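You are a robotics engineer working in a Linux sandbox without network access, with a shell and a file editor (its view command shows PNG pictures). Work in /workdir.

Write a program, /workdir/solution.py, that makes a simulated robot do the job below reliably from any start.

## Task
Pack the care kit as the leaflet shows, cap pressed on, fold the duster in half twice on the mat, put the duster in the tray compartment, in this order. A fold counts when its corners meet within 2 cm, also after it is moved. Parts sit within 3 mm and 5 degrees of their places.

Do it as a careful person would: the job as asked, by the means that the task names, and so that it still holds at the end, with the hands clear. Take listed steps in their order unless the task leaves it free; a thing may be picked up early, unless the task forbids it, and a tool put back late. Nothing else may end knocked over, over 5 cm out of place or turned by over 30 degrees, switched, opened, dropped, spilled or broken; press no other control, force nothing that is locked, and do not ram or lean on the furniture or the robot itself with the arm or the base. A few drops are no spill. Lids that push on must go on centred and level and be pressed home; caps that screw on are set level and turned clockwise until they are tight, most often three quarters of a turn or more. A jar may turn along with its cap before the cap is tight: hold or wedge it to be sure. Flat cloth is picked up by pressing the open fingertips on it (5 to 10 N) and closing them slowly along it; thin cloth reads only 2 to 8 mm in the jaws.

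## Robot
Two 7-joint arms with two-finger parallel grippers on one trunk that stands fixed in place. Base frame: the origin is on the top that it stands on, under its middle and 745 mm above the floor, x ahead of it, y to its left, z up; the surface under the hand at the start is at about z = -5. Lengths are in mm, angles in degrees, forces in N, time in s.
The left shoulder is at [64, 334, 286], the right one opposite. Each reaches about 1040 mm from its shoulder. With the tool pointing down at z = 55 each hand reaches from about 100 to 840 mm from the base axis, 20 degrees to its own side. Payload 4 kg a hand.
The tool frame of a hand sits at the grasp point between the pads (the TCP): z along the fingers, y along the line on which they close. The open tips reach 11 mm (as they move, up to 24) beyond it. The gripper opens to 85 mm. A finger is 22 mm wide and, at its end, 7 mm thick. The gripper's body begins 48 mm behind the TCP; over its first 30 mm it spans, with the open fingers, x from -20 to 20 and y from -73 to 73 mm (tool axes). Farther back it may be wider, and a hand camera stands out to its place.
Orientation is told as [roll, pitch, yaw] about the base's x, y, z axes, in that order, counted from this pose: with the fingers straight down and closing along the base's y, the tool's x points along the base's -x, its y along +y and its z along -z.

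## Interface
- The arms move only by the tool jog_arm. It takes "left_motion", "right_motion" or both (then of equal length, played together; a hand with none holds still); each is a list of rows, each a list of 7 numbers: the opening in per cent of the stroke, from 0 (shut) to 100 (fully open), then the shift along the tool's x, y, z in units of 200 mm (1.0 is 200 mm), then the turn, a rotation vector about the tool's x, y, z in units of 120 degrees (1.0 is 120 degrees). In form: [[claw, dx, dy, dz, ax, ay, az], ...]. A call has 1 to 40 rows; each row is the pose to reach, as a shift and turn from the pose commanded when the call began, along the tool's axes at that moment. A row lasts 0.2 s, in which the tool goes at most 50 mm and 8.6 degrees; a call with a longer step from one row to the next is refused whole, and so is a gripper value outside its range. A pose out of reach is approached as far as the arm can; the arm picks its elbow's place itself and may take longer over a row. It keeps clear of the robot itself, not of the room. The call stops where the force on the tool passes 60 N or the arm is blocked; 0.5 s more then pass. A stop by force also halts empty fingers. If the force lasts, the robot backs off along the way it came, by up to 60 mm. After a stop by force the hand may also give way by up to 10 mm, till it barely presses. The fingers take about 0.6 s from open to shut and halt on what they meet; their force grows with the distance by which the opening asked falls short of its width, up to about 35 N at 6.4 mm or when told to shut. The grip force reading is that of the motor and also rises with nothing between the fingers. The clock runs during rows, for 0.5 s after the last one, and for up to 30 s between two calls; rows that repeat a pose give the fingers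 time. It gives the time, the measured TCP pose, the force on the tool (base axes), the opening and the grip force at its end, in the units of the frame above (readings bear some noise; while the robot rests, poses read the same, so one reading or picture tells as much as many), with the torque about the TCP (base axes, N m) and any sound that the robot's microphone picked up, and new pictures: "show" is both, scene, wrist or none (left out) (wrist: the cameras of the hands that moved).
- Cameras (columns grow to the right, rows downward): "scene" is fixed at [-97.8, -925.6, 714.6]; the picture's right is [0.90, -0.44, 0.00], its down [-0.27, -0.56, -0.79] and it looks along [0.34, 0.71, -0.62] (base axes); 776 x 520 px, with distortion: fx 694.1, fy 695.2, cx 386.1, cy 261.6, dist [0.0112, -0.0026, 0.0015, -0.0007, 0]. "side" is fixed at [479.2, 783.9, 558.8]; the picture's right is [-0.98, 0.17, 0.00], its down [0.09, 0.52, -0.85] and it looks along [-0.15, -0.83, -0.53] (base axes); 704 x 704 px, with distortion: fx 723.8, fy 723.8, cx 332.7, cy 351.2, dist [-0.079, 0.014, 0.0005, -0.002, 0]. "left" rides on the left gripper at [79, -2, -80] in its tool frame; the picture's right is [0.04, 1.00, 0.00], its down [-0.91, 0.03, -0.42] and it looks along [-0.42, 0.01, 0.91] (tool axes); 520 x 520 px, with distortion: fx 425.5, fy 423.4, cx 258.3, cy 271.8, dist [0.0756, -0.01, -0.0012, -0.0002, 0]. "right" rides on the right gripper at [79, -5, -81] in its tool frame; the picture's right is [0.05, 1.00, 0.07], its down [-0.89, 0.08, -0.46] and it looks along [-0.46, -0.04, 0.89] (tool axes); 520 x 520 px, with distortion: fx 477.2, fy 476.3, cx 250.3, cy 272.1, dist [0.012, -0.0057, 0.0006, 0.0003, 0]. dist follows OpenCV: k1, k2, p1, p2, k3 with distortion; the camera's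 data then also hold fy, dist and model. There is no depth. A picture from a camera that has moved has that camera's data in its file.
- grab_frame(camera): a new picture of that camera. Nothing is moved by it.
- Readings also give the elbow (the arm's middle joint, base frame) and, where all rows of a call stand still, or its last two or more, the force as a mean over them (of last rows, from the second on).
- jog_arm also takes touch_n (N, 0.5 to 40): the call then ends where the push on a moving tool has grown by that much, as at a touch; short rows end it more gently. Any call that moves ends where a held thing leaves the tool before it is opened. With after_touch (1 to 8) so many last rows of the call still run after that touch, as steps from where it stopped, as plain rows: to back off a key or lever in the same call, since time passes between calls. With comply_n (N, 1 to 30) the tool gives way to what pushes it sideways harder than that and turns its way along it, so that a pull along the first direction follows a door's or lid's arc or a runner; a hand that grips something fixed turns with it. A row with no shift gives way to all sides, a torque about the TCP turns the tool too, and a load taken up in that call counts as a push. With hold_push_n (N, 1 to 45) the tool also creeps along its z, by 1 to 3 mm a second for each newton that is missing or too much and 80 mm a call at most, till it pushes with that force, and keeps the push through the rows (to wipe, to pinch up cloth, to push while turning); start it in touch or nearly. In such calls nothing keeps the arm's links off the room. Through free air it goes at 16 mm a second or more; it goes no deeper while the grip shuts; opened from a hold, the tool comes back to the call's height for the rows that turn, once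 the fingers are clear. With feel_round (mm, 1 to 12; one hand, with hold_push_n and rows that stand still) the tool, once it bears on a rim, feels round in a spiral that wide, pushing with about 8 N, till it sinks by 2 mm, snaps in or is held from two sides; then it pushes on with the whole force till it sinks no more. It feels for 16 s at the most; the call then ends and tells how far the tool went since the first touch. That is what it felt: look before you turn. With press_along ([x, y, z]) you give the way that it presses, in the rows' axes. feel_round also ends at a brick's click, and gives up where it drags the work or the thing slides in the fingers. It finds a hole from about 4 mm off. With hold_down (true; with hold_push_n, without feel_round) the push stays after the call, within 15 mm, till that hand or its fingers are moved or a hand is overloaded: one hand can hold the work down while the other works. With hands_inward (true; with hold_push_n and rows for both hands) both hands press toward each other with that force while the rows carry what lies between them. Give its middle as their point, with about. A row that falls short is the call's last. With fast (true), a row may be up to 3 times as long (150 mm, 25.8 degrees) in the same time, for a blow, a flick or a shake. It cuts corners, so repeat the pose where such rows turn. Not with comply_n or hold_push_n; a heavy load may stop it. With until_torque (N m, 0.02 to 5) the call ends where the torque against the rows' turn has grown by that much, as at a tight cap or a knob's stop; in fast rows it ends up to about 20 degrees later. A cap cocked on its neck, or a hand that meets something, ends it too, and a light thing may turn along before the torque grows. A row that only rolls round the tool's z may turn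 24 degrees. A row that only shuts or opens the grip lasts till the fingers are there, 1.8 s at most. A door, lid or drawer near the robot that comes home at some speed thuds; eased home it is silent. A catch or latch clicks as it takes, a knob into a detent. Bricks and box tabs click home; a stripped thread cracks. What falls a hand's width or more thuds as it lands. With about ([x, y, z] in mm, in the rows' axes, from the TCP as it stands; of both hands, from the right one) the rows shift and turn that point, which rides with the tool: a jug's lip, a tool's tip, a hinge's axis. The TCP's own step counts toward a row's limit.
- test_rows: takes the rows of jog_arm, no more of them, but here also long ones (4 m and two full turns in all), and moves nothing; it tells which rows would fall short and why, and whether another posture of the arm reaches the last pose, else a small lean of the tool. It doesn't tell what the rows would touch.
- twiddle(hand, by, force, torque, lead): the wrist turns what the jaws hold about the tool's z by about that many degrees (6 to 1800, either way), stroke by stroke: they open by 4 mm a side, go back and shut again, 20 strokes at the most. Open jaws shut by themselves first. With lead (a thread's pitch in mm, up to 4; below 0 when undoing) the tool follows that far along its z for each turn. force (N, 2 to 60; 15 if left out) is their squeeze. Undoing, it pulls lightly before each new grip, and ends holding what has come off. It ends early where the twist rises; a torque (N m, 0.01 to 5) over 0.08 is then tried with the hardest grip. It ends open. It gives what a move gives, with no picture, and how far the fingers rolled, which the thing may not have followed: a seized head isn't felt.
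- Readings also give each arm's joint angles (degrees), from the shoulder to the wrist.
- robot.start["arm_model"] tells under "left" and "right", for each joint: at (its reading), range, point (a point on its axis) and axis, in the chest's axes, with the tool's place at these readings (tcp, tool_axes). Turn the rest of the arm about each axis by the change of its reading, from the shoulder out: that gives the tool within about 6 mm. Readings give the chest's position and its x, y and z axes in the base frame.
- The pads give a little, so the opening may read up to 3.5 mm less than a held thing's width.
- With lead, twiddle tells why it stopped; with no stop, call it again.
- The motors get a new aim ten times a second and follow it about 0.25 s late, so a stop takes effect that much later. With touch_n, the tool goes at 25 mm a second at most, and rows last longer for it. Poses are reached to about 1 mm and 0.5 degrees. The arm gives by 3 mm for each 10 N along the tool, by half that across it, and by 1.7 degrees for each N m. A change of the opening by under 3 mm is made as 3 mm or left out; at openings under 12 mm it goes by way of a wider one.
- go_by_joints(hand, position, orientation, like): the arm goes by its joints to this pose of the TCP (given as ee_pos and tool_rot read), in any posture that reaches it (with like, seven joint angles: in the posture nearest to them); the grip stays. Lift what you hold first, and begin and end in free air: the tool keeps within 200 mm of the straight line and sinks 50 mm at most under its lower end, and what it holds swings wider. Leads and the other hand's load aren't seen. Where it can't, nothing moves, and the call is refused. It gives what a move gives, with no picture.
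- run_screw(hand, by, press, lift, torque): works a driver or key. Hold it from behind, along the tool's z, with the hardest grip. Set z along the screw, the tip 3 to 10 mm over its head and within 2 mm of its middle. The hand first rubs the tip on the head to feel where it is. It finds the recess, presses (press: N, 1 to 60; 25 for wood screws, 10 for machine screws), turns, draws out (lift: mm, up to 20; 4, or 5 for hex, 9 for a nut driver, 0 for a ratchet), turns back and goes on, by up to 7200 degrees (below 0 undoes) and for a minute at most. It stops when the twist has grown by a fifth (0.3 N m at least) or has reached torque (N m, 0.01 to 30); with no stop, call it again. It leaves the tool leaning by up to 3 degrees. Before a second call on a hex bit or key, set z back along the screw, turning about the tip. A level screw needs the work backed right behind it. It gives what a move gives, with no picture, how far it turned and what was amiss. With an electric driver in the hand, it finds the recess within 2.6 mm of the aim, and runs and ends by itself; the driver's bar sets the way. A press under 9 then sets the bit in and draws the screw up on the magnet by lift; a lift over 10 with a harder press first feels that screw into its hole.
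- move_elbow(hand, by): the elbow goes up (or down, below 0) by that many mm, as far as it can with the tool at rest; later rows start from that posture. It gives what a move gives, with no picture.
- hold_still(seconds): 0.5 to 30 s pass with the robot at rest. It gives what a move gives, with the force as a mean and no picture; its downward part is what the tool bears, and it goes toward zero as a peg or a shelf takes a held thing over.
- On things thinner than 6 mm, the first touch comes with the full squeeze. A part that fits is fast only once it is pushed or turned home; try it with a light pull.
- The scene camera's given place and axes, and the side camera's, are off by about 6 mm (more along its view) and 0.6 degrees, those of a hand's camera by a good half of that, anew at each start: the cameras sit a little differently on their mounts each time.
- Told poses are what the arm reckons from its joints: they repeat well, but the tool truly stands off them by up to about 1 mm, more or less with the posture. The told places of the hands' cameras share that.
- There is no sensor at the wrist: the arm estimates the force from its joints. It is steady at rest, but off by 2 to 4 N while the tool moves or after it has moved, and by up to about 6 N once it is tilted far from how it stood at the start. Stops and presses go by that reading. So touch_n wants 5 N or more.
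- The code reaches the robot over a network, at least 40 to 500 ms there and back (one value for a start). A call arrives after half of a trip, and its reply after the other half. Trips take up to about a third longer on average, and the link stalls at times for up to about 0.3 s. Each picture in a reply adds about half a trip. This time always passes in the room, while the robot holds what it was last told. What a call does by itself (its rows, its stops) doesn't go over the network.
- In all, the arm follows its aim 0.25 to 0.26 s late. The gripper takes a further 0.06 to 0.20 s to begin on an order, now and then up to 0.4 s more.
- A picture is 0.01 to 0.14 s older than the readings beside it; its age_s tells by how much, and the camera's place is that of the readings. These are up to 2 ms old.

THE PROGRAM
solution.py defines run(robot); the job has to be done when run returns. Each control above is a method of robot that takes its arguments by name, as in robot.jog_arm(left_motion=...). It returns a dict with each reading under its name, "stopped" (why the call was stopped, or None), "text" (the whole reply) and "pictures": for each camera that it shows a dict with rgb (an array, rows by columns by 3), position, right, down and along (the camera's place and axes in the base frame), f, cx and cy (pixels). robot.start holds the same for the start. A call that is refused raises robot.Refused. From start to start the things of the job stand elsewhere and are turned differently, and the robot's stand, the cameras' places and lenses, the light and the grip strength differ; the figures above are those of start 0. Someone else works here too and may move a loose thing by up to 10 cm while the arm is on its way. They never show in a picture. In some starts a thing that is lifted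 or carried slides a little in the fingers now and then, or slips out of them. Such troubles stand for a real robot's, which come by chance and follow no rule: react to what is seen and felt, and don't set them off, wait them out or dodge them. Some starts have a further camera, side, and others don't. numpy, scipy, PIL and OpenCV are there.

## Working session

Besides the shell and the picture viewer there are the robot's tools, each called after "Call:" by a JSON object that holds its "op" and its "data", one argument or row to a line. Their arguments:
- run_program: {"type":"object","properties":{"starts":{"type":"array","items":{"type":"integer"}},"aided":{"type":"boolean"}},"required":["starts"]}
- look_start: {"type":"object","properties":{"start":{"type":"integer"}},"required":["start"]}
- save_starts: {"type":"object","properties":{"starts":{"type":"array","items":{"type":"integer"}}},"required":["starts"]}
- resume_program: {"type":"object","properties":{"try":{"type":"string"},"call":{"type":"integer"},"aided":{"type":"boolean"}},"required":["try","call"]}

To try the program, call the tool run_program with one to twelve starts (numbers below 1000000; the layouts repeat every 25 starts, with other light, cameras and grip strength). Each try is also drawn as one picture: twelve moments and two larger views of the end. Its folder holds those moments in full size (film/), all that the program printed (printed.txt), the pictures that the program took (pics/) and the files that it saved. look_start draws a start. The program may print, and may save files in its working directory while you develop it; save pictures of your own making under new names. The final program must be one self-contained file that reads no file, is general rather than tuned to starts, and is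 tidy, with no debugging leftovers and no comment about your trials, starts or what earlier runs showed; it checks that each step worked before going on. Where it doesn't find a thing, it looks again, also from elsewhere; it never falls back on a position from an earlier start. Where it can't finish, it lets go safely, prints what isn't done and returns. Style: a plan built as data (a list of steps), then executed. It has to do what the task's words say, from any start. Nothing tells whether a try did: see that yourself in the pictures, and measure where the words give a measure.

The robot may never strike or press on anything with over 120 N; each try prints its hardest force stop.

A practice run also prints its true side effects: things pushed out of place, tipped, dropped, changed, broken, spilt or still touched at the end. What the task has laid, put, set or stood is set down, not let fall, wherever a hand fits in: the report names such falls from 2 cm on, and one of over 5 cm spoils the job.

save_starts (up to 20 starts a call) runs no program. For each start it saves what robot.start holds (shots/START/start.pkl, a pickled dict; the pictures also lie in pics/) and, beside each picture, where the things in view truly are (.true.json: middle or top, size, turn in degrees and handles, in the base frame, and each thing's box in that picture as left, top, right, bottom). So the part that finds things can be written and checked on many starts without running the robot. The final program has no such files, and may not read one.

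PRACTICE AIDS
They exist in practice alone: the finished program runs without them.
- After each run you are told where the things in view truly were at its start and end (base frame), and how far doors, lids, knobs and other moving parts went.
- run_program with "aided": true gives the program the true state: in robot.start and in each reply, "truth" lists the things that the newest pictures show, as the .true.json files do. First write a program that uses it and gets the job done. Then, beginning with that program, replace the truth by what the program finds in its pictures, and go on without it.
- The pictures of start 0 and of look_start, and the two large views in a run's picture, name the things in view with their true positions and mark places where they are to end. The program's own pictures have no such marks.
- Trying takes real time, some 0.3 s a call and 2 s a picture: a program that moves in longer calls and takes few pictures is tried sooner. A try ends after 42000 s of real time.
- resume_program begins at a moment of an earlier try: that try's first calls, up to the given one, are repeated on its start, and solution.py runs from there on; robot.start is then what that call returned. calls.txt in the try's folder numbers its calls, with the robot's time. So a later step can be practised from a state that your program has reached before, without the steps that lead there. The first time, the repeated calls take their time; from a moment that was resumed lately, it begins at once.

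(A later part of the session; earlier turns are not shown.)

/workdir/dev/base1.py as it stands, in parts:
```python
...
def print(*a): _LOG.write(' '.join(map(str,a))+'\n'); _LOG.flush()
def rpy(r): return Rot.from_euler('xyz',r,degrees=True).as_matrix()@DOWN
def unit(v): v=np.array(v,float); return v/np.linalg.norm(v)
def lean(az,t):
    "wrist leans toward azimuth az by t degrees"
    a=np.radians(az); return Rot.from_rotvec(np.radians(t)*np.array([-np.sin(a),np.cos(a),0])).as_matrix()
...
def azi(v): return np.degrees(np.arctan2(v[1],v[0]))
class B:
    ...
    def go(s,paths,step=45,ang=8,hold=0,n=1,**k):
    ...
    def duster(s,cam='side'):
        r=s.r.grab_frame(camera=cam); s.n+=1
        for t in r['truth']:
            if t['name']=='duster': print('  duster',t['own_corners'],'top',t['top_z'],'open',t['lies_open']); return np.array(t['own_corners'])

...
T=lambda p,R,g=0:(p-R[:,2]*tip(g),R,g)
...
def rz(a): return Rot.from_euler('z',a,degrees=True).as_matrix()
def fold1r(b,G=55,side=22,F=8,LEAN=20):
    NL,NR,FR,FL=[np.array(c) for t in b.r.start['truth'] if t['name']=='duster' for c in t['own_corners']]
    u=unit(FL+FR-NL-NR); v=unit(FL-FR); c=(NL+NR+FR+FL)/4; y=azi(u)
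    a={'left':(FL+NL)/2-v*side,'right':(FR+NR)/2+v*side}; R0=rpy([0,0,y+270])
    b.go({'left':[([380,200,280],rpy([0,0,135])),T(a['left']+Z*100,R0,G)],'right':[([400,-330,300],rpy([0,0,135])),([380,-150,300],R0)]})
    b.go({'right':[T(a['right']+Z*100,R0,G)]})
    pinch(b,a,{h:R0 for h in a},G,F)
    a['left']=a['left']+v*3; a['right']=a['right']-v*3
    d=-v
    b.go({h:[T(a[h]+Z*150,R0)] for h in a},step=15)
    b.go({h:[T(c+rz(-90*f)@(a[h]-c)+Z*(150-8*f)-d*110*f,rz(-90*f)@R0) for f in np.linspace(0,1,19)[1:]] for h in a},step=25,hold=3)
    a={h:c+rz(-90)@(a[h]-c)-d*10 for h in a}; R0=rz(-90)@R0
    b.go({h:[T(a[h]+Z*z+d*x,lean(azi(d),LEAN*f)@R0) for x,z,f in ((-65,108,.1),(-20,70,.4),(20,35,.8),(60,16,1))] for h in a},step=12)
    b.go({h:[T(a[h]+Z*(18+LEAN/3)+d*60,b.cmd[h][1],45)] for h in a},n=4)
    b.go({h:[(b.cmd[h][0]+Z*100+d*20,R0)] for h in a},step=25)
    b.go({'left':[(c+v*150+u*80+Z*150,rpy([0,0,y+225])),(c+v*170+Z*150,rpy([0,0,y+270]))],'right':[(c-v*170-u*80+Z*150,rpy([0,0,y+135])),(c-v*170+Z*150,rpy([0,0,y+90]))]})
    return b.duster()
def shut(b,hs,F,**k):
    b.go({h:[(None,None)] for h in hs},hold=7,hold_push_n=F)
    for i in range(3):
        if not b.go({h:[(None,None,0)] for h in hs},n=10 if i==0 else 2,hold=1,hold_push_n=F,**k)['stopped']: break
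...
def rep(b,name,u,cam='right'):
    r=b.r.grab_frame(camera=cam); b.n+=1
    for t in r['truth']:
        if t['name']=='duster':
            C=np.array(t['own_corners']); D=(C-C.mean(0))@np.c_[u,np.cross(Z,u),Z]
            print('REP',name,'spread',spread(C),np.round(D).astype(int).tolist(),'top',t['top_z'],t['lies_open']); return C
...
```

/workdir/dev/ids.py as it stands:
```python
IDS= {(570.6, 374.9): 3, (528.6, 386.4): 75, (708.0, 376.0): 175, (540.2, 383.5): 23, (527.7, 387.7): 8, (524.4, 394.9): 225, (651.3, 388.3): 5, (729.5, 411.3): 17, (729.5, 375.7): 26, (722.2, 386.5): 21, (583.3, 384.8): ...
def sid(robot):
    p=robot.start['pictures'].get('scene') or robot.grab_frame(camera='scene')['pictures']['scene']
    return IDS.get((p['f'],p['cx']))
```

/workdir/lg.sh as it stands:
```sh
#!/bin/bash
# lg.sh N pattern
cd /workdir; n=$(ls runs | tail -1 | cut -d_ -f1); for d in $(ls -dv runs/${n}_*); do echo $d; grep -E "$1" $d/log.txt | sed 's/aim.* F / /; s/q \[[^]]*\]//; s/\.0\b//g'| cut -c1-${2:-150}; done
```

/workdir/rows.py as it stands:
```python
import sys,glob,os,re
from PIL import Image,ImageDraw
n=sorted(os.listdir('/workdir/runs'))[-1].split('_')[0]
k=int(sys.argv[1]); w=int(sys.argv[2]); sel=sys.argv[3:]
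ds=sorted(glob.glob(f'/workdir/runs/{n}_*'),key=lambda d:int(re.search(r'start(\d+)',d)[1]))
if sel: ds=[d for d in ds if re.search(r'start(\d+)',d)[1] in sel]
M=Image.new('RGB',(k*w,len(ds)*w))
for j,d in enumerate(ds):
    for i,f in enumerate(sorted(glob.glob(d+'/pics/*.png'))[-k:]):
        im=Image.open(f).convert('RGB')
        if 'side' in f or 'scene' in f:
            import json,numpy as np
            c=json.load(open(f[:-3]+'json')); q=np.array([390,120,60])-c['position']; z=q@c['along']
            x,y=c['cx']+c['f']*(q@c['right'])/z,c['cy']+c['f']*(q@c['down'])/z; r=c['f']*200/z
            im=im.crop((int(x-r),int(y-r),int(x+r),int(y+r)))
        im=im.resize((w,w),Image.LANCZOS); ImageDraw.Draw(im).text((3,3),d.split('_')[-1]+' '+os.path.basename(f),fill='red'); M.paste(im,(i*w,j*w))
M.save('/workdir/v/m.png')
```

```bash
cd /workdir && ./lg.sh 'REP|reach|left the' 130 | uniq; python3 rows.py 6 260
```

```text
runs/017_start0
#25 t66.2 r  [-0.1, 1.4, 0.5] gap 0 28.6  ['stopped in row 4 (right hand): the held thing left the tool; the commanded pose is now
#25 t66.2 l  [0.5, -0.7, -1.8] gap 1.6 35  ['stopped in row 4 (right hand): the held thing left the tool; the commanded pose is no
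REP hang spread 229 [[114, -5, 0], [-111, 2, 0], [-114, 5, 0], [112, -2, 0]] top 57 0.42
REP end spread 33 [[-19, -9, -1], [12, 1, 1], [0, 3, 1], [7, 5, -1]] top 31 0.24
runs/017_start25
#24 t63.3 r  [-0.1, 0.7, 1.4] gap 0 29  ['stopped in row 3 (right hand): the held thing left the tool; the commanded pose is now t
#24 t63.3 l  [0.2, 1.5, -0.5] gap 1.7 39.3  ['stopped in row 3 (right hand): the held thing left the tool; the commanded pose is n
REP hang spread 276 [[114, 11, 1], [-117, -1, 0], [-136, -8, 0], [140, -2, 0]] top 42 0.48
REP end spread 275 [[0, 14, 2], [-1, 37, -2], [-137, -28, -2], [138, -23, 2]] top 41 0.35
runs/017_start50
#24 t66.6 r  [-0.5, -1.8, -2.3] gap 0 23  ['stopped in row 3 (left hand): the held thing left the tool; the commanded pose is now 
#24 t66.6 l  [0.3, 0.4, 0] gap 0 22.6  ['stopped in row 3 (left hand): the held thing left the tool; the commanded pose is now the
REP hang spread 272 [[113, 11, 0], [-126, -7, 0], [-130, -3, 0], [142, -1, 0]] top 25 0.47
REP end spread 272 [[114, 11, 0], [-126, -8, 0], [-130, -3, 0], [142, -1, 0]] top 24 0.47
runs/017_start75
REP hang spread 80 [[28, -3, 12], [-19, -44, -6], [-5, 16, -18], [-4, 32, 12]] top 181 0.16
REP end spread 87 [[10, -9, 0], [-12, -47, 0], [-13, 21, 0], [15, 36, 2]] top 42 0.28
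runs/017_start100
REP hang spread 87 [[32, -18, 0], [-24, -35, 8], [-18, 9, -22], [11, 44, 14]] top 172 0.16
REP end spread 81 [[15, -39, 0], [-11, -26, 1], [-24, 25, 0], [20, 41, 0]] top 34 0.26
runs/017_start125
REP hang spread 173 [[4, -33, -35], [-42, -2, 52], [-5, 76, 51], [43, -41, -67]] top 171 0.18
REP end spread 154 [[-64, -36, 0], [60, 0, 3], [36, 82, -1], [-31, -46, -1]] top 46 0.35
```

View /workdir/v/m.png

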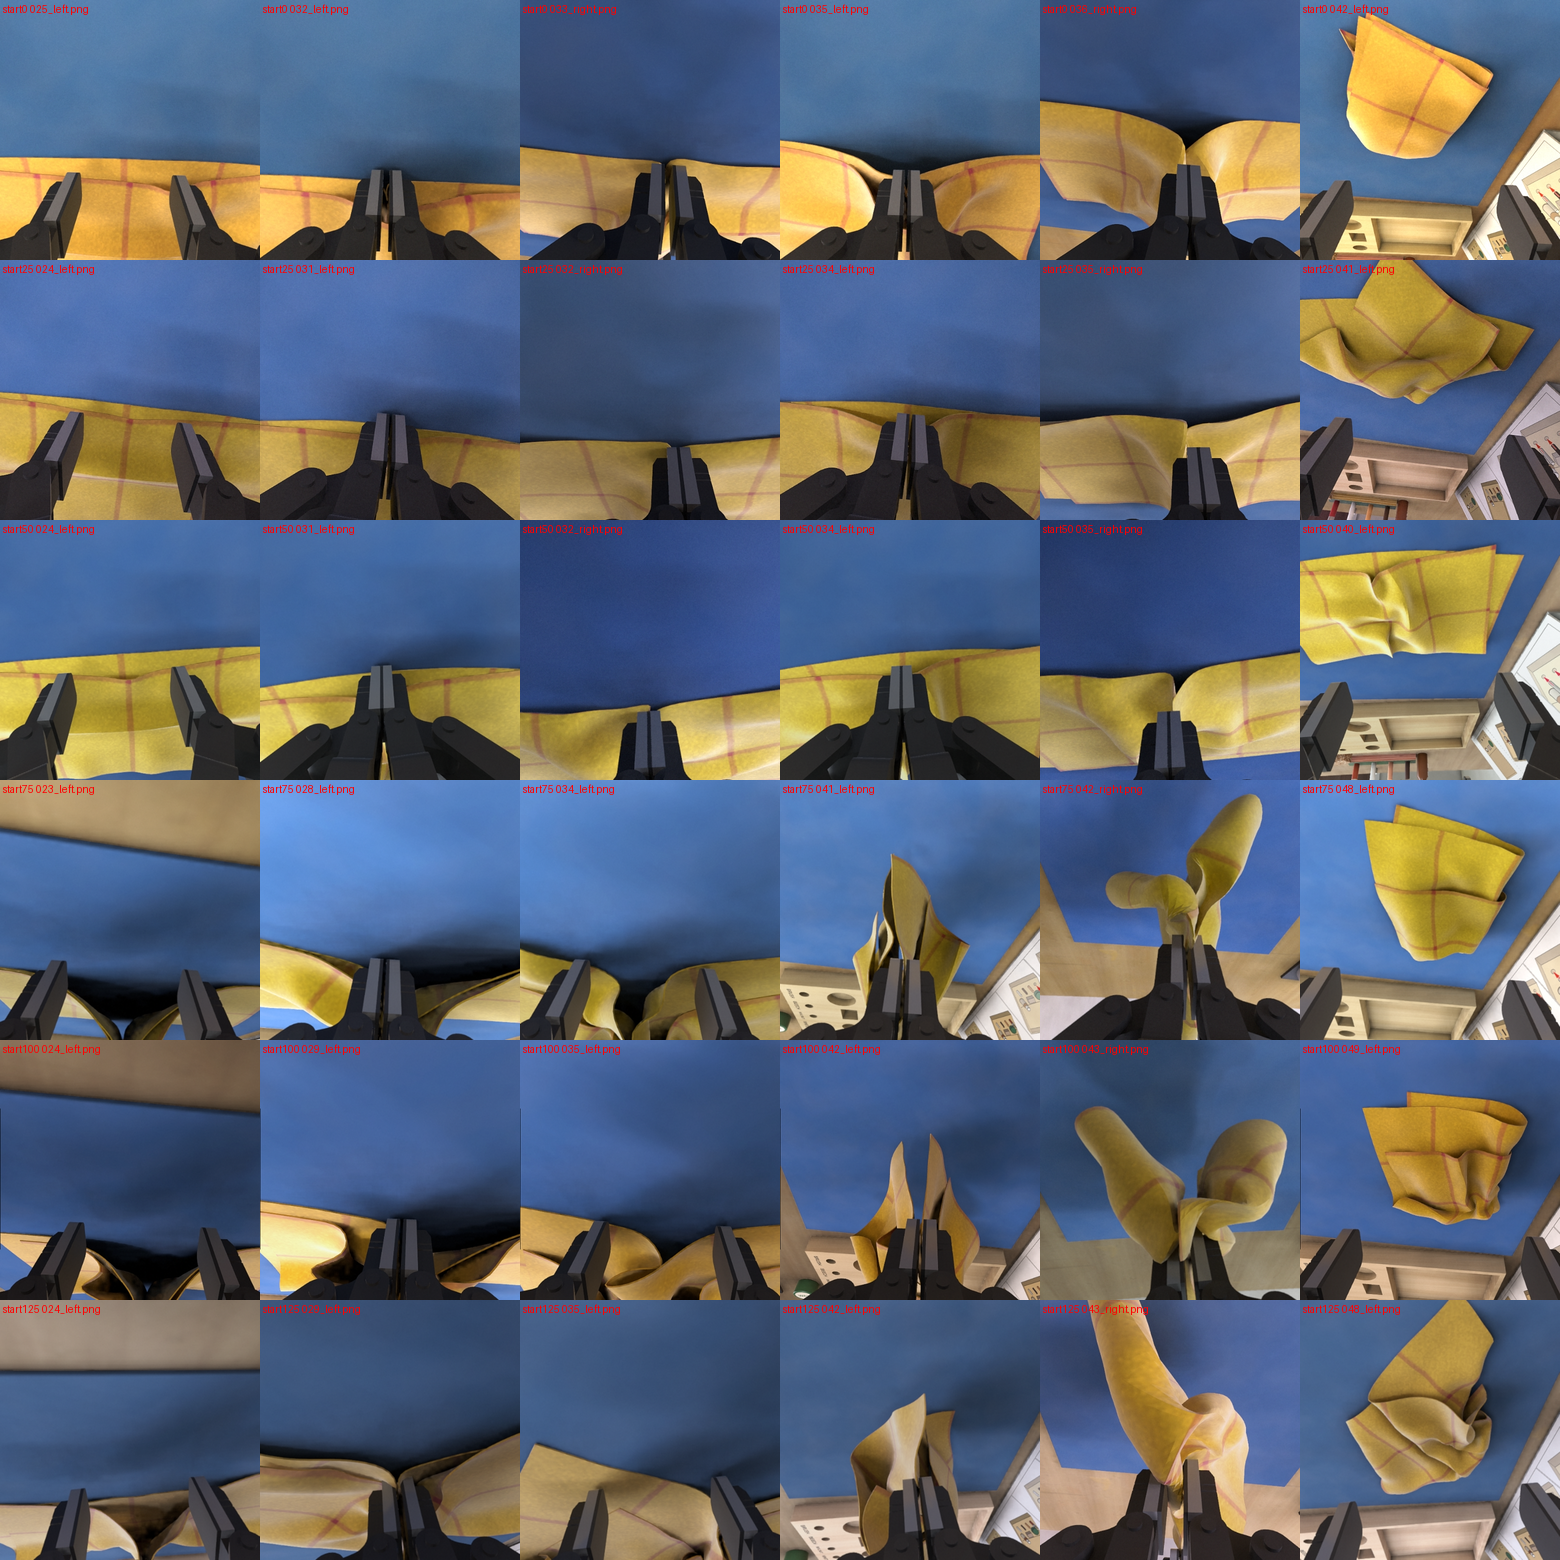

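```bash
cd /workdir && python3 - <<'EOF'
from PIL import Image
import numpy as np
fs=['runs/017_start75/pics/023_left.png','runs/017_start100/pics/024_left.png','runs/017_start125/pics/024_left.png']
M=np.vstack([np.array(Image.open(f).convert('RGB').crop((0,330,520,520)).resize((1040,380),Image.LANCZOS)) for f in fs])
Image.fromarray((255*(M/255)**.55).astype('uint8')).resize((832,912)).save('v/m.png')
EOF
for s in 75 100 125; do grep -E '^#1[345] .* r ' runs/017_start$s/log.txt | cut -c1-140; done
```

```text
#13 t38.2 r aim [378.2 160.6  27.4] at [377.5, 160.7, 22.8] [0.3, -19.8, 100.5] F [0.5, 1.2, 2.2] gap 48.4 0.3 q [56, 50, 12, 93, -47, 35, -
#14 t40.4 r aim [378.2 160.6  27.4] at [377.6, 161.0, 22.6] [0.3, -19.7, 100.5] F [-0.1, -2.1, 7.8] gap 48.8 0.6 q [56, 50, 12, 92, -47, 35,
#15 t48.2 r aim [377.6 161.   22.6] at [375.4, 161.9, 25.6] [0.4, -19.8, 100.7] F [-3.3, 0.6, 8.0] gap 8.0 11.9 q [56, 49, 12, 92, -46, 36, 
#13 t39.8 r aim [381.  144.8  27.4] at [379.8, 143.9, 22.7] [0.4, -19.6, 100.3] F [-1.8, -0.1, 1.9] gap 48.5 0.2 q [58, 49, 16, 95, -52, 36,
#14 t42.1 r aim [381.  144.8  27.4] at [380.3, 144.5, 22.2] [0.5, -19.6, 100.4] F [-1.9, -1.1, 7.6] gap 48.8 1.2 q [58, 49, 16, 95, -52, 37,
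#15 t47.2 r aim [380.3 144.5  22.2] at [379.0, 145.0, 25.3] [0.2, -19.8, 100.2] F [-3.7, -0.1, 7.8] gap 3.2 32.1 q [58, 49, 16, 95, -52, 36,
#13 t39.1 r aim [376.1 170.1  27.4] at [373.4, 169.4, 24.0] [0.8, -20.1, 101.5] F [-1.4, -3.2, 6.3] gap 40.8 1.6 q [64, 51, 24, 91, -57, 42,
#14 t41.3 r aim [376.1 170.1  27.4] at [374.9, 169.1, 22.6] [0.8, -19.9, 101.5] F [-0.5, -2.9, 6.7] gap 49.9 1.3 q [64, 52, 24, 91, -57, 42,
#15 t50.6 r aim [374.9 169.1  22.6] at [374.7, 169.0, 26.0] [0.4, -20.1, 101.7] F [0.1, -1.9, 7.5] gap 1.9 21.2 q [64, 51, 24, 92, -57, 42, 
```

View /workdir/v/m.png

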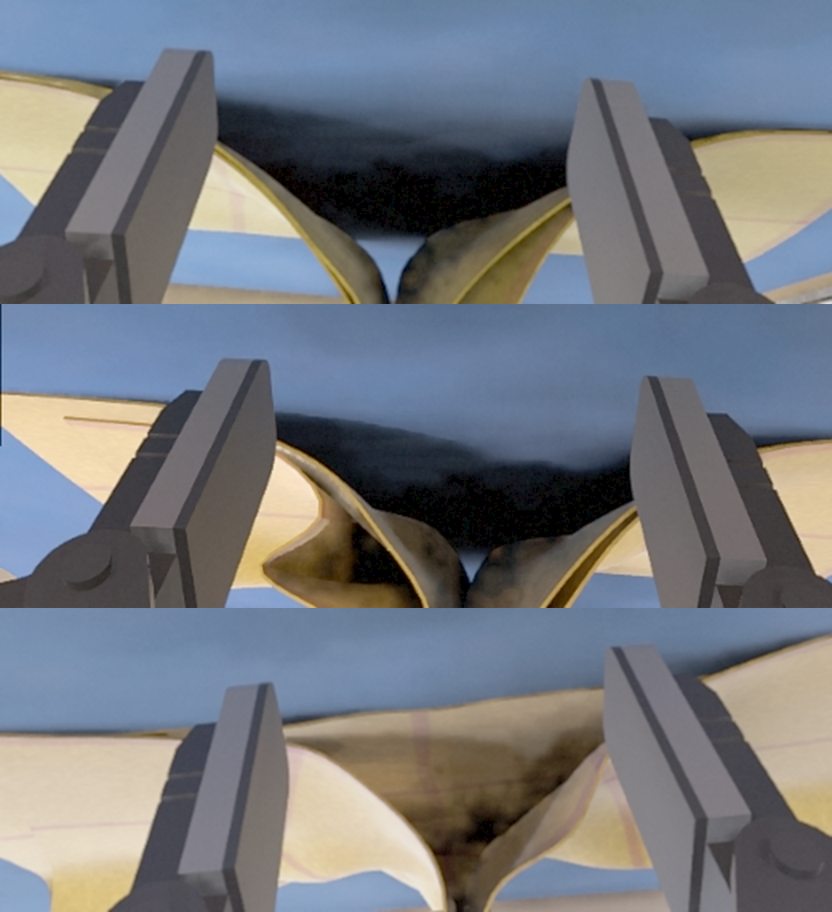

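```bash
cd /workdir && cat dev/base1.py dev/ids.py > solution.py; cat >> solution.py <<'EOF'
def run(robot):
    b=B(robot); S=sid(robot); A,Bh='right','left'
    G,F,LE={0:(49,8,20),25:(45,8,20),50:(54,8,20),75:(49,18,20),100:(49,8,30),125:(49,8,5)}[S]; print('SV',G,F,LE)
    C=fold1r(b)
    u=unit(C[3]-C[2]); u[2]=0; v=np.cross(Z,u); m=(C[2]+C[3])/2; m[2]=-2; w=-v
    b.go({Bh:[(m+v*130+Z*70+u*40,lean(azi(v),15)@rpy([0,0,azi(u)+255]))]})
    for s in (70,82,58,93,47,35,105,23,70):
        m=(C[0]+C[1]+C[2]+C[3])/4; m[2]=-2
        R=lean(azi(w),LE)@rpy([0,0,azi(u)+90]); a=m+w*(s-11*np.cos(np.radians(LE)))+Z*11*np.sin(np.radians(LE))
        b.go({A:[T(a+Z*25,R,G),T(a+Z*9,R,G)]},step=30)
        shut(b,[A],F); b.go({A:[(None,None)]},hold=1); g=b.last['right_finger_gap']; C1=b.duster(Bh)
        b.go({A:[(None,None,G+1)]},n=6,hold=1,hold_push_n=F)
        b.go({A:[T(a+Z*25,R,G)]}); C2=b.duster(Bh)
        W=lambda C:(int((C[0]-C[1])@u),int((C[3]-C[2])@u))
        print('SV',s,g,W(C1),W(C2)); C=C2
EOF
```

```text
(no output)
```

Call:
{"op": "run_program", "data": {
  "starts": [0,25,50,75,100,125],
  "aided": true
}}

```text
start 0: the program ran to its end; ended at 191 s after 85 calls; force stops 0; side effects: none; picture: runs/018_start0/film.png
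truly, at the start (base frame, mm): small wax tin middle [188.0, -312.0, 9.0], turned 12.0 degrees; cork block middle [263.0, -353.0, 12.0], turned -151.0 degrees; oil bottle middle [489.0, -401.0, 37.0], turned 14.0 degrees; wax brush middle [296.0, -426.0, 44.0], turned -85.0 degrees; beech wax stick middle [396.0, -418.0, 29.0], turned -85.0 degrees; walnut wax stick middle [446.0, -413.0, 29.0], turned -85.0 degrees; white wax stick middle [346.0, -422.0, 29.0], turned -85.0 degrees; bottle cap middle [341.0, -558.0, 4.0], turned 50.0 degrees; duster middle [384.0, 146.0, 0.0], its own corners [[222.0, 251.0, -1.0], [274.0, -15.0, -1.0], [547.0, 39.0, -1.0], [495.0, 305.0, -1.0]], 99% lying open; mat top [373.0, 133.0, -2.0], turned -85.0 degrees; tray compartment top [469.0, -162.0, 1.0], turned -82.0 degrees; wooden tray middle [400.0, -171.0, 10.0], turned -82.0 degrees; leaflet middle [680.0, -34.0, 128.0], turned -85.0 degrees
truly, at the end (base frame, mm): small wax tin middle [188.0, -312.0, 9.0], turned 12.0 degrees; cork block middle [263.0, -353.0, 12.0], turned -151.0 degrees; oil bottle middle [489.0, -401.0, 37.0], turned 14.0 degrees; wax brush middle [296.0, -426.0, 44.0], turned -85.0 degrees; beech wax stick middle [396.0, -418.0, 29.0], turned -85.0 degrees; walnut wax stick middle [446.0, -413.0, 29.0], turned -85.0 degrees; white wax stick middle [346.0, -422.0, 29.0], turned -85.0 degrees; bottle cap middle [341.0, -558.0, 4.0], turned 50.0 degrees; duster middle [359.0, 162.0, 4.0], its own corners [[399.0, 287.0, -1.0], [247.0, 200.0, 0.0], [245.0, 199.0, -1.0], [466.0, 236.0, -1.0]], 43% lying open; mat top [373.0, 133.0, -2.0], turned -85.0 degrees; tray compartment top [469.0, -162.0, 1.0], turned -82.0 degrees; wooden tray middle [400.0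, -171.0, 10.0], turned -82.0 degrees; leaflet middle [680.0, -34.0, 128.0], turned -85.0 degrees

start 25: the program ran to its end; ended at 197 s after 85 calls; force stops 0; side effects: none; picture: runs/018_start25/film.png
truly, at the start (base frame, mm): small wax tin middle [188.0, -312.0, 9.0], turned 12.0 degrees; cork block middle [263.0, -353.0, 12.0], turned -151.0 degrees; oil bottle middle [489.0, -401.0, 37.0], turned 14.0 degrees; wax brush middle [296.0, -426.0, 44.0], turned -85.0 degrees; beech wax stick middle [396.0, -418.0, 29.0], turned -85.0 degrees; walnut wax stick middle [446.0, -413.0, 29.0], turned -85.0 degrees; white wax stick middle [346.0, -422.0, 29.0], turned -85.0 degrees; bottle cap middle [341.0, -558.0, 4.0], turned 50.0 degrees; duster middle [384.0, 146.0, 0.0], its own corners [[222.0, 251.0, -1.0], [274.0, -15.0, -1.0], [547.0, 39.0, -1.0], [495.0, 305.0, -1.0]], 99% lying open; mat top [373.0, 133.0, -2.0], turned -85.0 degrees; tray compartment top [469.0, -162.0, 1.0], turned -82.0 degrees; leaflet middle [680.0, -34.0, 128.0], turned -85.0 degrees; wooden tray middle [400.0, -171.0, 10.0], turned -82.0 degrees
truly, at the end (base frame, mm): small wax tin middle [188.0, -312.0, 9.0], turned 12.0 degrees; cork block middle [263.0, -353.0, 12.0], turned -151.0 degrees; oil bottle middle [489.0, -401.0, 37.0], turned 14.0 degrees; wax brush middle [296.0, -426.0, 44.0], turned -85.0 degrees; beech wax stick middle [396.0, -418.0, 29.0], turned -85.0 degrees; walnut wax stick middle [446.0, -413.0, 29.0], turned -85.0 degrees; white wax stick middle [346.0, -422.0, 29.0], turned -85.0 degrees; bottle cap middle [341.0, -558.0, 4.0], turned 50.0 degrees; duster middle [363.0, 173.0, 5.0], its own corners [[393.0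, 288.0, -1.0], [254.0, 234.0, -1.0], [277.0, 238.0, -1.0], [471.0, 234.0, -1.0]], 42% lying open; mat top [373.0, 133.0, -2.0], turned -85.0 degrees; tray compartment top [469.0, -162.0, 1.0], turned -82.0 degrees; wooden tray middle [400.0, -171.0, 10.0], turned -82.0 degrees; leaflet middle [680.0, -34.0, 128.0], turned -85.0 degrees

start 50: the program ran to its end; ended at 180 s after 85 calls; force stops 0; side effects: none; picture: runs/018_start50/film.png
truly, at the start (base frame, mm): small wax tin middle [188.0, -312.0, 9.0], turned 12.0 degrees; cork block middle [263.0, -353.0, 12.0], turned -151.0 degrees; oil bottle middle [489.0, -401.0, 37.0], turned 14.0 degrees; wax brush middle [296.0, -426.0, 44.0], turned -85.0 degrees; beech wax stick middle [396.0, -418.0, 29.0], turned -85.0 degrees; walnut wax stick middle [446.0, -413.0, 29.0], turned -85.0 degrees; white wax stick middle [346.0, -422.0, 29.0], turned -85.0 degrees; bottle cap middle [341.0, -558.0, 4.0], turned 50.0 degrees; duster middle [384.0, 146.0, 0.0], its own corners [[222.0, 251.0, -1.0], [274.0, -15.0, -1.0], [547.0, 39.0, -1.0], [495.0, 305.0, -1.0]], 99% lying open; mat top [373.0, 133.0, -2.0], turned -85.0 degrees; tray compartment top [469.0, -162.0, 1.0], turned -82.0 degrees; leaflet middle [680.0, -34.0, 128.0], turned -85.0 degrees; wooden tray middle [400.0, -171.0, 10.0], turned -82.0 degrees
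truly, at the end (base frame, mm): small wax tin middle [188.0, -312.0, 9.0], turned 12.0 degrees; cork block middle [263.0, -353.0, 12.0], turned -151.0 degrees; oil bottle middle [489.0, -401.0, 37.0], turned 14.0 degrees; wax brush middle [296.0, -426.0, 44.0], turned -85.0 degrees; beech wax stick middle [396.0, -418.0, 29.0], turned -85.0 degrees; walnut wax stick middle [446.0, -413.0, 29.0], turned -85.0 degrees; white wax stick middle [346.0, -422.0, 29.0], turned -85.0 degrees; bottle cap middle [341.0, -558.0, 4.0], turned 50.0 degrees; duster middle [373.0, 174.0, 6.0], its own corners [[396.0, 283.0, -1.0], [333.0, 267.0, 0.0], [247.0, 220.0, -1.0], [487.0, 231.0, -1.0]], 44% lying open; mat top [373.0, 133.0, -2.0], turned -85.0 degrees; tray compartment top [469.0, -162.0, 1.0], turned -82.0 degrees; wooden tray middle [400.0, -171.0, 10.0], turned -82.0 degrees; leaflet middle [680.0, -34.0, 128.0], turned -85.0 degrees

start 75: the program ran to its end; ended at 244 s after 85 calls; force stops 0; side effects: none; picture: runs/018_start75/film.png
truly, at the start (base frame, mm): small wax tin middle [188.0, -312.0, 9.0], turned 12.0 degrees; cork block middle [263.0, -353.0, 12.0], turned -151.0 degrees; oil bottle middle [489.0, -401.0, 37.0], turned 14.0 degrees; wax brush middle [296.0, -426.0, 44.0], turned -85.0 degrees; beech wax stick middle [396.0, -418.0, 29.0], turned -85.0 degrees; walnut wax stick middle [446.0, -413.0, 29.0], turned -85.0 degrees; white wax stick middle [346.0, -422.0, 29.0], turned -85.0 degrees; bottle cap middle [341.0, -558.0, 4.0], turned 50.0 degrees; duster middle [384.0, 146.0, 0.0], its own corners [[222.0, 251.0, -1.0], [274.0, -15.0, -1.0], [547.0, 39.0, -1.0], [495.0, 305.0, -1.0]], 99% lying open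; mat top [373.0, 133.0, -2.0], turned -85.0 degrees; tray compartment top [469.0, -161.0, 1.0], turned -82.0 degrees; leaflet middle [680.0, -34.0, 128.0], turned -85.0 degrees; wooden tray middle [400.0, -171.0, 10.0], turned -82.0 degrees
truly, at the end (base frame, mm): small wax tin middle [188.0, -312.0, 9.0], turned 12.0 degrees; cork block middle [263.0, -353.0, 12.0], turned -151.0 degrees; oil bottle middle [489.0, -401.0, 37.0], turned 14.0 degrees; wax brush middle [296.0, -426.0, 44.0], turned -85.0 degrees; beech wax stick middle [396.0, -418.0, 29.0], turned -85.0 degrees; walnut wax stick middle [446.0, -413.0, 29.0], turned -85.0 degrees; white wax stick middle [346.0, -422.0, 29.0], turned -85.0 degrees; bottle cap middle [341.0, -558.0, 4.0], turned 50.0 degrees; duster middle [358.0, 161.0, 6.0], its own corners [[407.0, 259.0, -1.0], [264.0, 181.0, 0.0], [263.0, 195.0, -1.0], [437.0, 235.0, -1.0]], 32% lying open; mat top [373.0, 133.0, -2.0], turned -85.0 degrees; tray compartment top [469.0, -161.0, 1.0], turned -82.0 degrees; wooden tray middle [400.0, -171.0, 10.0], turned -82.0 degrees; leaflet middle [680.0, -34.0, 128.0], turned -85.0 degrees

start 100: the program ran to its end; ended at 192 s after 85 calls; force stops 0; side effects: none; picture: runs/018_start100/film.png
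truly, at the start (base frame, mm): small wax tin middle [188.0, -312.0, 9.0], turned 12.0 degrees; cork block middle [263.0, -353.0, 12.0], turned -151.0 degrees; oil bottle middle [489.0, -401.0, 37.0], turned 14.0 degrees; wax brush middle [296.0, -426.0, 44.0], turned -85.0 degrees; beech wax stick middle [396.0, -418.0, 29.0], turned -85.0 degrees; walnut wax stick middle [446.0, -413.0, 29.0], turned -85.0 degrees; white wax stick middle [346.0, -422.0, 29.0], turned -85.0 degrees; bottle cap middle [341.0, -558.0, 4.0], turned 50.0 degrees; duster middle [384.0, 146.0, 0.0], its own corners [[222.0, 251.0, -1.0], [274.0, -15.0, -1.0], [547.0, 39.0, -1.0], [495.0, 305.0, -1.0]], 99% lying open; mat top [373.0, 133.0, -2.0], turned -85.0 degrees; tray compartment top [469.0, -161.0, 1.0], turned -82.0 degrees; wooden tray middle [400.0, -171.0, 10.0], turned -82.0 degrees; leaflet middle [680.0, -34.0, 128.0], turned -85.0 degrees
truly, at the end (base frame, mm): small wax tin middle [188.0, -312.0, 9.0], turned 12.0 degrees; cork block middle [263.0, -353.0, 12.0], turned -151.0 degrees; oil bottle middle [489.0, -401.0, 37.0], turned 14.0 degrees; wax brush middle [296.0, -426.0, 44.0], turned -85.0 degrees; beech wax stick middle [396.0, -418.0, 29.0], turned -85.0 degrees; walnut wax stick middle [446.0, -413.0, 29.0], turned -85.0 degrees; white wax stick middle [346.0, -422.0, 29.0], turned -85.0 degrees; bottle cap middle [341.0, -558.0, 4.0], turned 50.0 degrees; duster middle [357.0, 167.0, 3.0], its own corners [[424.0, 285.0, -1.0], [246.0, 220.0, -1.0], [229.0, 199.0, -1.0], [479.0, 227.0, -1.0]], 47% lying open; mat top [373.0, 133.0, -2.0], turned -85.0 degrees; tray compartment top [469.0, -161.0, 1.0], turned -82.0 degrees; wooden tray middle [400.0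, -171.0, 10.0], turned -82.0 degrees; leaflet middle [680.0, -34.0, 128.0], turned -85.0 degrees

start 125: the program ran to its end; ended at 161 s after 85 calls; force stops 0; side effects: none; picture: runs/018_start125/film.png
truly, at the start (base frame, mm): small wax tin middle [188.0, -312.0, 9.0], turned 12.0 degrees; cork block middle [263.0, -353.0, 12.0], turned -151.0 degrees; oil bottle middle [489.0, -401.0, 37.0], turned 14.0 degrees; wax brush middle [296.0, -426.0, 44.0], turned -85.0 degrees; beech wax stick middle [396.0, -418.0, 29.0], turned -85.0 degrees; walnut wax stick middle [446.0, -413.0, 29.0], turned -85.0 degrees; white wax stick middle [346.0, -422.0, 29.0], turned -85.0 degrees; bottle cap middle [341.0, -558.0, 4.0], turned 50.0 degrees; duster middle [384.0, 146.0, 0.0], its own corners [[222.0, 251.0, -1.0], [274.0, -15.0, -1.0], [547.0, 39.0, -1.0], [495.0, 305.0, -1.0]], 99% lying open; mat top [373.0, 133.0, -2.0], turned -85.0 degrees; tray compartment top [469.0, -161.0, 1.0], turned -82.0 degrees; wooden tray middle [400.0, -171.0, 10.0], turned -82.0 degrees; leaflet middle [680.0, -34.0, 128.0], turned -85.0 degrees
truly, at the end (base frame, mm): small wax tin middle [188.0, -312.0, 9.0], turned 12.0 degrees; cork block middle [263.0, -353.0, 12.0], turned -151.0 degrees; oil bottle middle [489.0, -401.0, 37.0], turned 14.0 degrees; wax brush middle [296.0, -426.0, 44.0], turned -85.0 degrees; beech wax stick middle [396.0, -418.0, 29.0], turned -85.0 degrees; walnut wax stick middle [446.0, -413.0, 29.0], turned -85.0 degrees; white wax stick middle [346.0, -422.0, 29.0], turned -85.0 degrees; bottle cap middle [341.0, -558.0, 4.0], turned 50.0 degrees; duster middle [367.0, 164.0, 2.0], its own corners [[399.0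, 277.0, -1.0], [247.0, 217.0, -1.0], [233.0, 186.0, -1.0], [492.0, 245.0, -1.0]], 48% lying open; mat top [373.0, 133.0, -2.0], turned -85.0 degrees; tray compartment top [469.0, -161.0, 1.0], turned -82.0 degrees; wooden tray middle [400.0, -171.0, 10.0], turned -82.0 degrees; leaflet middle [680.0, -34.0, 128.0], turned -85.0 degrees
```

```bash
cd /workdir && ./lg.sh 'SV|reach' 100 | tr -d '(),' | sed 's/SV //' | tr '\n' '|' | sed 's/runs/\n/g'
```

```text
/018_start0|49 8 20|70 4 244 257 263 262|82 4 233 262 241 262|58 2 194 262 225 264|93 3.6 205 249 212 255|47 3.6 163 235 193 235|35 4.4 125 222 177 226|105 4.4 163 227 164 228|23 4.8 135 224 168 225|70 2.4 150 222 165 223|
/018_start25|45 8 20|70 4.3 243 254 256 256|82 1.7 241 256 251 257|58 2.4 186 223 215 244|93 4.3 204 239 213 241|47 7.2 181 226 197 227|35 5.5 152 197 169 218|105 4.3 158 220 165 223|23 4.8 120 201 160 215|70 3.6 122 189 146 189|
/018_start50|54 8 20|70 1.9 237 274 253 273|82 1.9 198 272 207 272|58 3.3 147 272 170 272|93 1.9 149 269 156 270|47 3.3 110 217 142 246|35 4.4 83 224 126 231|105 3.7 126 231 121 234|23 4.8 72 234 117 234|70 4.1 94 222 64 237|
/018_start75|49 18 20|70 2 241 261 253 261|82 6.8 238 256 243 260|58 5.2 198 245 214 247|93 8.4 217 240 219 243|47 5.6 174 208 202 214|35 2.8 105 207 152 212|105 4 160 214 166 217|23 12 136 169 163 181|70 8.4 148 177 155 178|
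/018_start100|49 8 30|70 2 245 255 262 260|82 5.3 255 260 263 264|58 5.3 236 261 241 261|93 9.2 233 260 241 262|47 5.3 195 238 232 260|35 5.3 189 240 218 254|105 8.3 211 254 213 254|23 11.2 166 240 200 251|70 6.5 179 240 186 250|
/018_start125|49 8 5|70 4.1 236 277 253 277|82 1.9 220 276 235 276|58 1.9 179 276 210 276|93 1.9 188 277 193 277|47 1.9 122 277 167 276|35 4.8 115 253 167 258|105 1.9 155 263 166 265|23 2.4 97 265 153 265|70 3.6 134 265 160 265|
```

```bash
cd /workdir && sed -i 's/def fold1r(b,G=55,side=22,F=8,LEAN=20):/def fold1r(b,G=55,side=22,F=8,LEAN=20,sh=0):/; s/-d\*110\*f,/-d*(110+sh)*f,/; s/@(a\[h\]-c)-d\*10 for/@(a[h]-c)-d*(10+sh) for/' dev/base1.py; cat dev/base1.py dev/ids.py > solution.py; cat >> solution.py <<'EOF'
def run(robot):
    b=B(robot); S=sid(robot); A,Bh='right','left'
    hh,D,zb={0:(6,110,6),25:(30,110,6),50:(55,110,6),75:(80,100,6)}[S]; G=55
    C=fold1r(b,sh=60)
    u=unit(C[3]-C[2]); u[2]=0; v=np.cross(Z,u); m=(C[2]+C[3])/2; m[2]=-2; w=-v
    V={'left':rpy([0,0,azi(u)+270]),'right':rpy([0,0,azi(u)+90])}
    RR=lambda h,t: lean(azi(v if h=='left' else w),t)@V[h]
    P=lambda h,s,t: m+w*(s+11*np.cos(np.radians(t))*(1 if h=='left' else -1))+Z*11*np.sin(np.radians(t))
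    R={A:RR(A,20),Bh:RR(Bh,20)}; a={A:P(A,132,20),Bh:P(Bh,6,20)}
    b.go({A:[T(a[A]+Z*60,R[A],G),T(a[A]+Z*15,R[A],G),T(a[A]+Z*7,R[A],G)],Bh:[T(a[Bh]+Z*80+v*60,R[Bh],85)]+[T(a[Bh]+Z*50+v*30,R[Bh],85)]*2},step=30)
    shut(b,[A],8)
    b.go({A:[T(a[A]+Z*hh,R[A])]},step=8); rep(b,'lift',u,Bh)
    for f in(.5,1):
        b.go({A:[T(a[A]+Z*hh+w*D*f,R[A])],Bh:[T(a[Bh]+Z*50+v*20+w*D*f,R[Bh],85)]},step=10); rep(b,'drag',u,Bh)
    a[A]=a[A]+w*D; a[Bh]=a[Bh]+w*D
    q=a[Bh]+Z*zb+w*(130-np.sqrt(130**2-(hh-zb)**2))
    b.go({Bh:[T(q+Z*30,R[Bh],65),T(q,R[Bh],65)]},step=10,show='wrist')
    b.go({Bh:[T(q,R[Bh],g) for g in np.linspace(60,0,10)]},hold=2)
    d=u; a[A]=a[A]-w*2; a[Bh]=a[Bh]+w*2
    b.go({h:[T(a[h]+Z*max(hh,20),R[h]),T(a[h]+Z*150,R[h])] for h in a},step=12); rep(b,'hang',u,A)
    a={h:a[h]+d*90 for h in a}
    b.go({h:[T(a[h]+Z*z+d*x,R[h]) for x,z in[(-170,135),(-150,105),(-110,72),(-70,42),(-25,20),(0,8)]] for h in a},step=12)
    b.go({h:[T(a[h]+Z*9,R[h],30)] for h in a},n=3)
    b.go({h:[T(a[h]+Z*40,R[h],30),T(a[h]+Z*140+v*(-10 if h=='left' else -100)-d*50,RR(h,20),80)] for h in a},step=20); rep(b,'end',u,Bh)
EOF
```

```text
(no output)
```

Call:
{"op": "run_program", "data": {
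  "starts": [0,25,50,75],
  "aided": true
}}

```text
start 0: the program ran to its end; ended at 87 s after 29 calls; force stops 0; side effects: none; picture: runs/019_start0/film.png
truly, at the start (base frame, mm): small wax tin middle [188.0, -312.0, 9.0], turned 12.0 degrees; cork block middle [263.0, -353.0, 12.0], turned -151.0 degrees; oil bottle middle [489.0, -401.0, 37.0], turned 14.0 degrees; wax brush middle [296.0, -426.0, 44.0], turned -85.0 degrees; beech wax stick middle [396.0, -418.0, 29.0], turned -85.0 degrees; walnut wax stick middle [446.0, -413.0, 29.0], turned -85.0 degrees; white wax stick middle [346.0, -422.0, 29.0], turned -85.0 degrees; bottle cap middle [341.0, -558.0, 4.0], turned 50.0 degrees; duster middle [384.0, 146.0, 0.0], its own corners [[222.0, 251.0, -1.0], [274.0, -15.0, -1.0], [547.0, 39.0, -1.0], [495.0, 305.0, -1.0]], 99% lying open; mat top [373.0, 133.0, -2.0], turned -85.0 degrees; tray compartment top [469.0, -162.0, 1.0], turned -82.0 degrees; wooden tray middle [400.0, -171.0, 10.0], turned -82.0 degrees; leaflet middle [680.0, -34.0, 128.0], turned -85.0 degrees
truly, at the end (base frame, mm): small wax tin middle [188.0, -312.0, 9.0], turned 12.0 degrees; cork block middle [263.0, -353.0, 12.0], turned -151.0 degrees; oil bottle middle [489.0, -401.0, 37.0], turned 14.0 degrees; wax brush middle [296.0, -426.0, 44.0], turned -85.0 degrees; beech wax stick middle [396.0, -418.0, 29.0], turned -85.0 degrees; walnut wax stick middle [446.0, -413.0, 29.0], turned -85.0 degrees; white wax stick middle [346.0, -422.0, 29.0], turned -85.0 degrees; bottle cap middle [341.0, -558.0, 4.0], turned 50.0 degrees; duster middle [445.0, 130.0, 4.0], its own corners [[432.0, 231.0, -1.0], [380.0, 178.0, 0.0], [364.0, 175.0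, -1.0], [401.0, 210.0, -1.0]], 29% lying open; mat top [373.0, 133.0, -2.0], turned -85.0 degrees; tray compartment top [469.0, -162.0, 1.0], turned -82.0 degrees; wooden tray middle [400.0, -171.0, 10.0], turned -82.0 degrees; leaflet middle [680.0, -34.0, 128.0], turned -85.0 degrees

start 25: the program ran to its end; ended at 85 s after 29 calls; force stops 0; side effects: none; picture: runs/019_start25/film.png
truly, at the start (base frame, mm): small wax tin middle [188.0, -312.0, 9.0], turned 12.0 degrees; cork block middle [263.0, -353.0, 12.0], turned -151.0 degrees; oil bottle middle [489.0, -401.0, 37.0], turned 14.0 degrees; wax brush middle [296.0, -426.0, 44.0], turned -85.0 degrees; beech wax stick middle [396.0, -418.0, 29.0], turned -85.0 degrees; walnut wax stick middle [446.0, -413.0, 29.0], turned -85.0 degrees; white wax stick middle [346.0, -422.0, 29.0], turned -85.0 degrees; bottle cap middle [341.0, -558.0, 4.0], turned 50.0 degrees; duster middle [384.0, 146.0, 0.0], its own corners [[222.0, 251.0, -1.0], [274.0, -15.0, -1.0], [547.0, 39.0, -1.0], [495.0, 305.0, -1.0]], 99% lying open; mat top [373.0, 133.0, -2.0], turned -85.0 degrees; tray compartment top [469.0, -162.0, 1.0], turned -82.0 degrees; leaflet middle [680.0, -34.0, 128.0], turned -85.0 degrees; wooden tray middle [400.0, -171.0, 10.0], turned -82.0 degrees
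truly, at the end (base frame, mm): small wax tin middle [188.0, -312.0, 9.0], turned 12.0 degrees; cork block middle [263.0, -353.0, 12.0], turned -151.0 degrees; oil bottle middle [489.0, -401.0, 37.0], turned 14.0 degrees; wax brush middle [296.0, -426.0, 44.0], turned -85.0 degrees; beech wax stick middle [396.0, -418.0, 29.0], turned -85.0 degrees; walnut wax stick middle [446.0, -413.0, 29.0], turned -85.0 degrees; white wax stick middle [346.0, -422.0, 29.0], turned -85.0 degrees; bottle cap middle [341.0, -558.0, 4.0], turned 50.0 degrees; duster middle [417.0, 61.0, 17.0], its own corners [[348.0, 141.0, -1.0], [380.0, 107.0, 3.0], [344.0, 86.0, 11.0], [416.0, 78.0, -1.0]], 22% lying open; mat top [373.0, 133.0, -2.0], turned -85.0 degrees; tray compartment top [469.0, -162.0, 1.0], turned -82.0 degrees; wooden tray middle [400.0, -171.0, 10.0], turned -82.0 degrees; leaflet middle [680.0, -34.0, 128.0], turned -85.0 degrees

start 50: the program ran to its end; ended at 91 s after 29 calls; force stops 0; side effects: none; picture: runs/019_start50/film.png
truly, at the start (base frame, mm): small wax tin middle [188.0, -312.0, 9.0], turned 12.0 degrees; cork block middle [263.0, -353.0, 12.0], turned -151.0 degrees; oil bottle middle [489.0, -401.0, 37.0], turned 14.0 degrees; wax brush middle [296.0, -426.0, 44.0], turned -85.0 degrees; beech wax stick middle [396.0, -418.0, 29.0], turned -85.0 degrees; walnut wax stick middle [446.0, -413.0, 29.0], turned -85.0 degrees; white wax stick middle [346.0, -422.0, 29.0], turned -85.0 degrees; bottle cap middle [341.0, -558.0, 4.0], turned 50.0 degrees; duster middle [384.0, 146.0, 0.0], its own corners [[222.0, 251.0, -1.0], [274.0, -15.0, -1.0], [547.0, 39.0, -1.0], [495.0, 305.0, -1.0]], 99% lying open; mat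 top [373.0, 133.0, -2.0], turned -85.0 degrees; tray compartment top [469.0, -162.0, 1.0], turned -82.0 degrees; leaflet middle [680.0, -34.0, 128.0], turned -85.0 degrees; wooden tray middle [400.0, -171.0, 10.0], turned -82.0 degrees
truly, at the end (base frame, mm): small wax tin middle [188.0, -312.0, 9.0], turned 12.0 degrees; cork block middle [263.0, -353.0, 12.0], turned -151.0 degrees; oil bottle middle [489.0, -401.0, 37.0], turned 14.0 degrees; wax brush middle [296.0, -426.0, 44.0], turned -85.0 degrees; beech wax stick middle [396.0, -418.0, 29.0], turned -85.0 degrees; walnut wax stick middle [446.0, -413.0, 29.0], turned -85.0 degrees; white wax stick middle [346.0, -422.0, 29.0], turned -85.0 degrees; bottle cap middle [341.0, -558.0, 4.0], turned 50.0 degrees; duster middle [399.0, 180.0, 16.0], its own corners [[375.0, 227.0, 10.0], [329.0, 170.0, -1.0], [327.0, 156.0, -1.0], [380.0, 193.0, -1.0]], 21% lying open; mat top [373.0, 133.0, -2.0], turned -85.0 degrees; tray compartment top [469.0, -162.0, 1.0], turned -82.0 degrees; wooden tray middle [400.0, -171.0, 10.0], turned -82.0 degrees; leaflet middle [680.0, -34.0, 128.0], turned -85.0 degrees

start 75: the program ran to its end; ended at 79 s after 29 calls; force stops 0; side effects: none; picture: runs/019_start75/film.png
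truly, at the start (base frame, mm): small wax tin middle [188.0, -312.0, 9.0], turned 12.0 degrees; cork block middle [263.0, -353.0, 12.0], turned -151.0 degrees; oil bottle middle [489.0, -401.0, 37.0], turned 14.0 degrees; wax brush middle [296.0, -426.0, 44.0], turned -85.0 degrees; beech wax stick middle [396.0, -418.0, 29.0], turned -85.0 degrees; walnut wax stick middle [446.0, -413.0, 29.0], turned -85.0 degrees; white wax stick middle [346.0, -422.0, 29.0], turned -85.0 degrees; bottle cap middle [341.0, -558.0, 4.0], turned 50.0 degrees; duster middle [384.0, 146.0, 0.0], its own corners [[222.0, 251.0, -1.0], [274.0, -15.0, -1.0], [547.0, 39.0, -1.0], [495.0, 305.0, -1.0]], 99% lying open; mat top [373.0, 133.0, -2.0], turned -85.0 degrees; tray compartment top [469.0, -161.0, 1.0], turned -82.0 degrees; leaflet middle [680.0, -34.0, 128.0], turned -85.0 degrees; wooden tray middle [400.0, -171.0, 10.0], turned -82.0 degrees
truly, at the end (base frame, mm): small wax tin middle [188.0, -312.0, 9.0], turned 12.0 degrees; cork block middle [263.0, -353.0, 12.0], turned -151.0 degrees; oil bottle middle [489.0, -401.0, 37.0], turned 14.0 degrees; wax brush middle [296.0, -426.0, 44.0], turned -85.0 degrees; beech wax stick middle [396.0, -418.0, 29.0], turned -85.0 degrees; walnut wax stick middle [446.0, -413.0, 29.0], turned -85.0 degrees; white wax stick middle [346.0, -422.0, 29.0], turned -85.0 degrees; bottle cap middle [341.0, -558.0, 4.0], turned 50.0 degrees; duster middle [446.0, 151.0, 9.0], its own corners [[464.0, 183.0, -1.0], [424.0, 236.0, -1.0], [354.0, 221.0, -1.0], [374.0, 210.0, -1.0]], 28% lying open; mat top [373.0, 133.0, -2.0], turned -85.0 degrees; tray compartment top [469.0, -161.0, 1.0], turned -82.0 degrees; wooden tray middle [400.0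, -171.0, 10.0], turned -82.0 degrees; leaflet middle [680.0, -34.0, 128.0], turned -85.0 degrees
```

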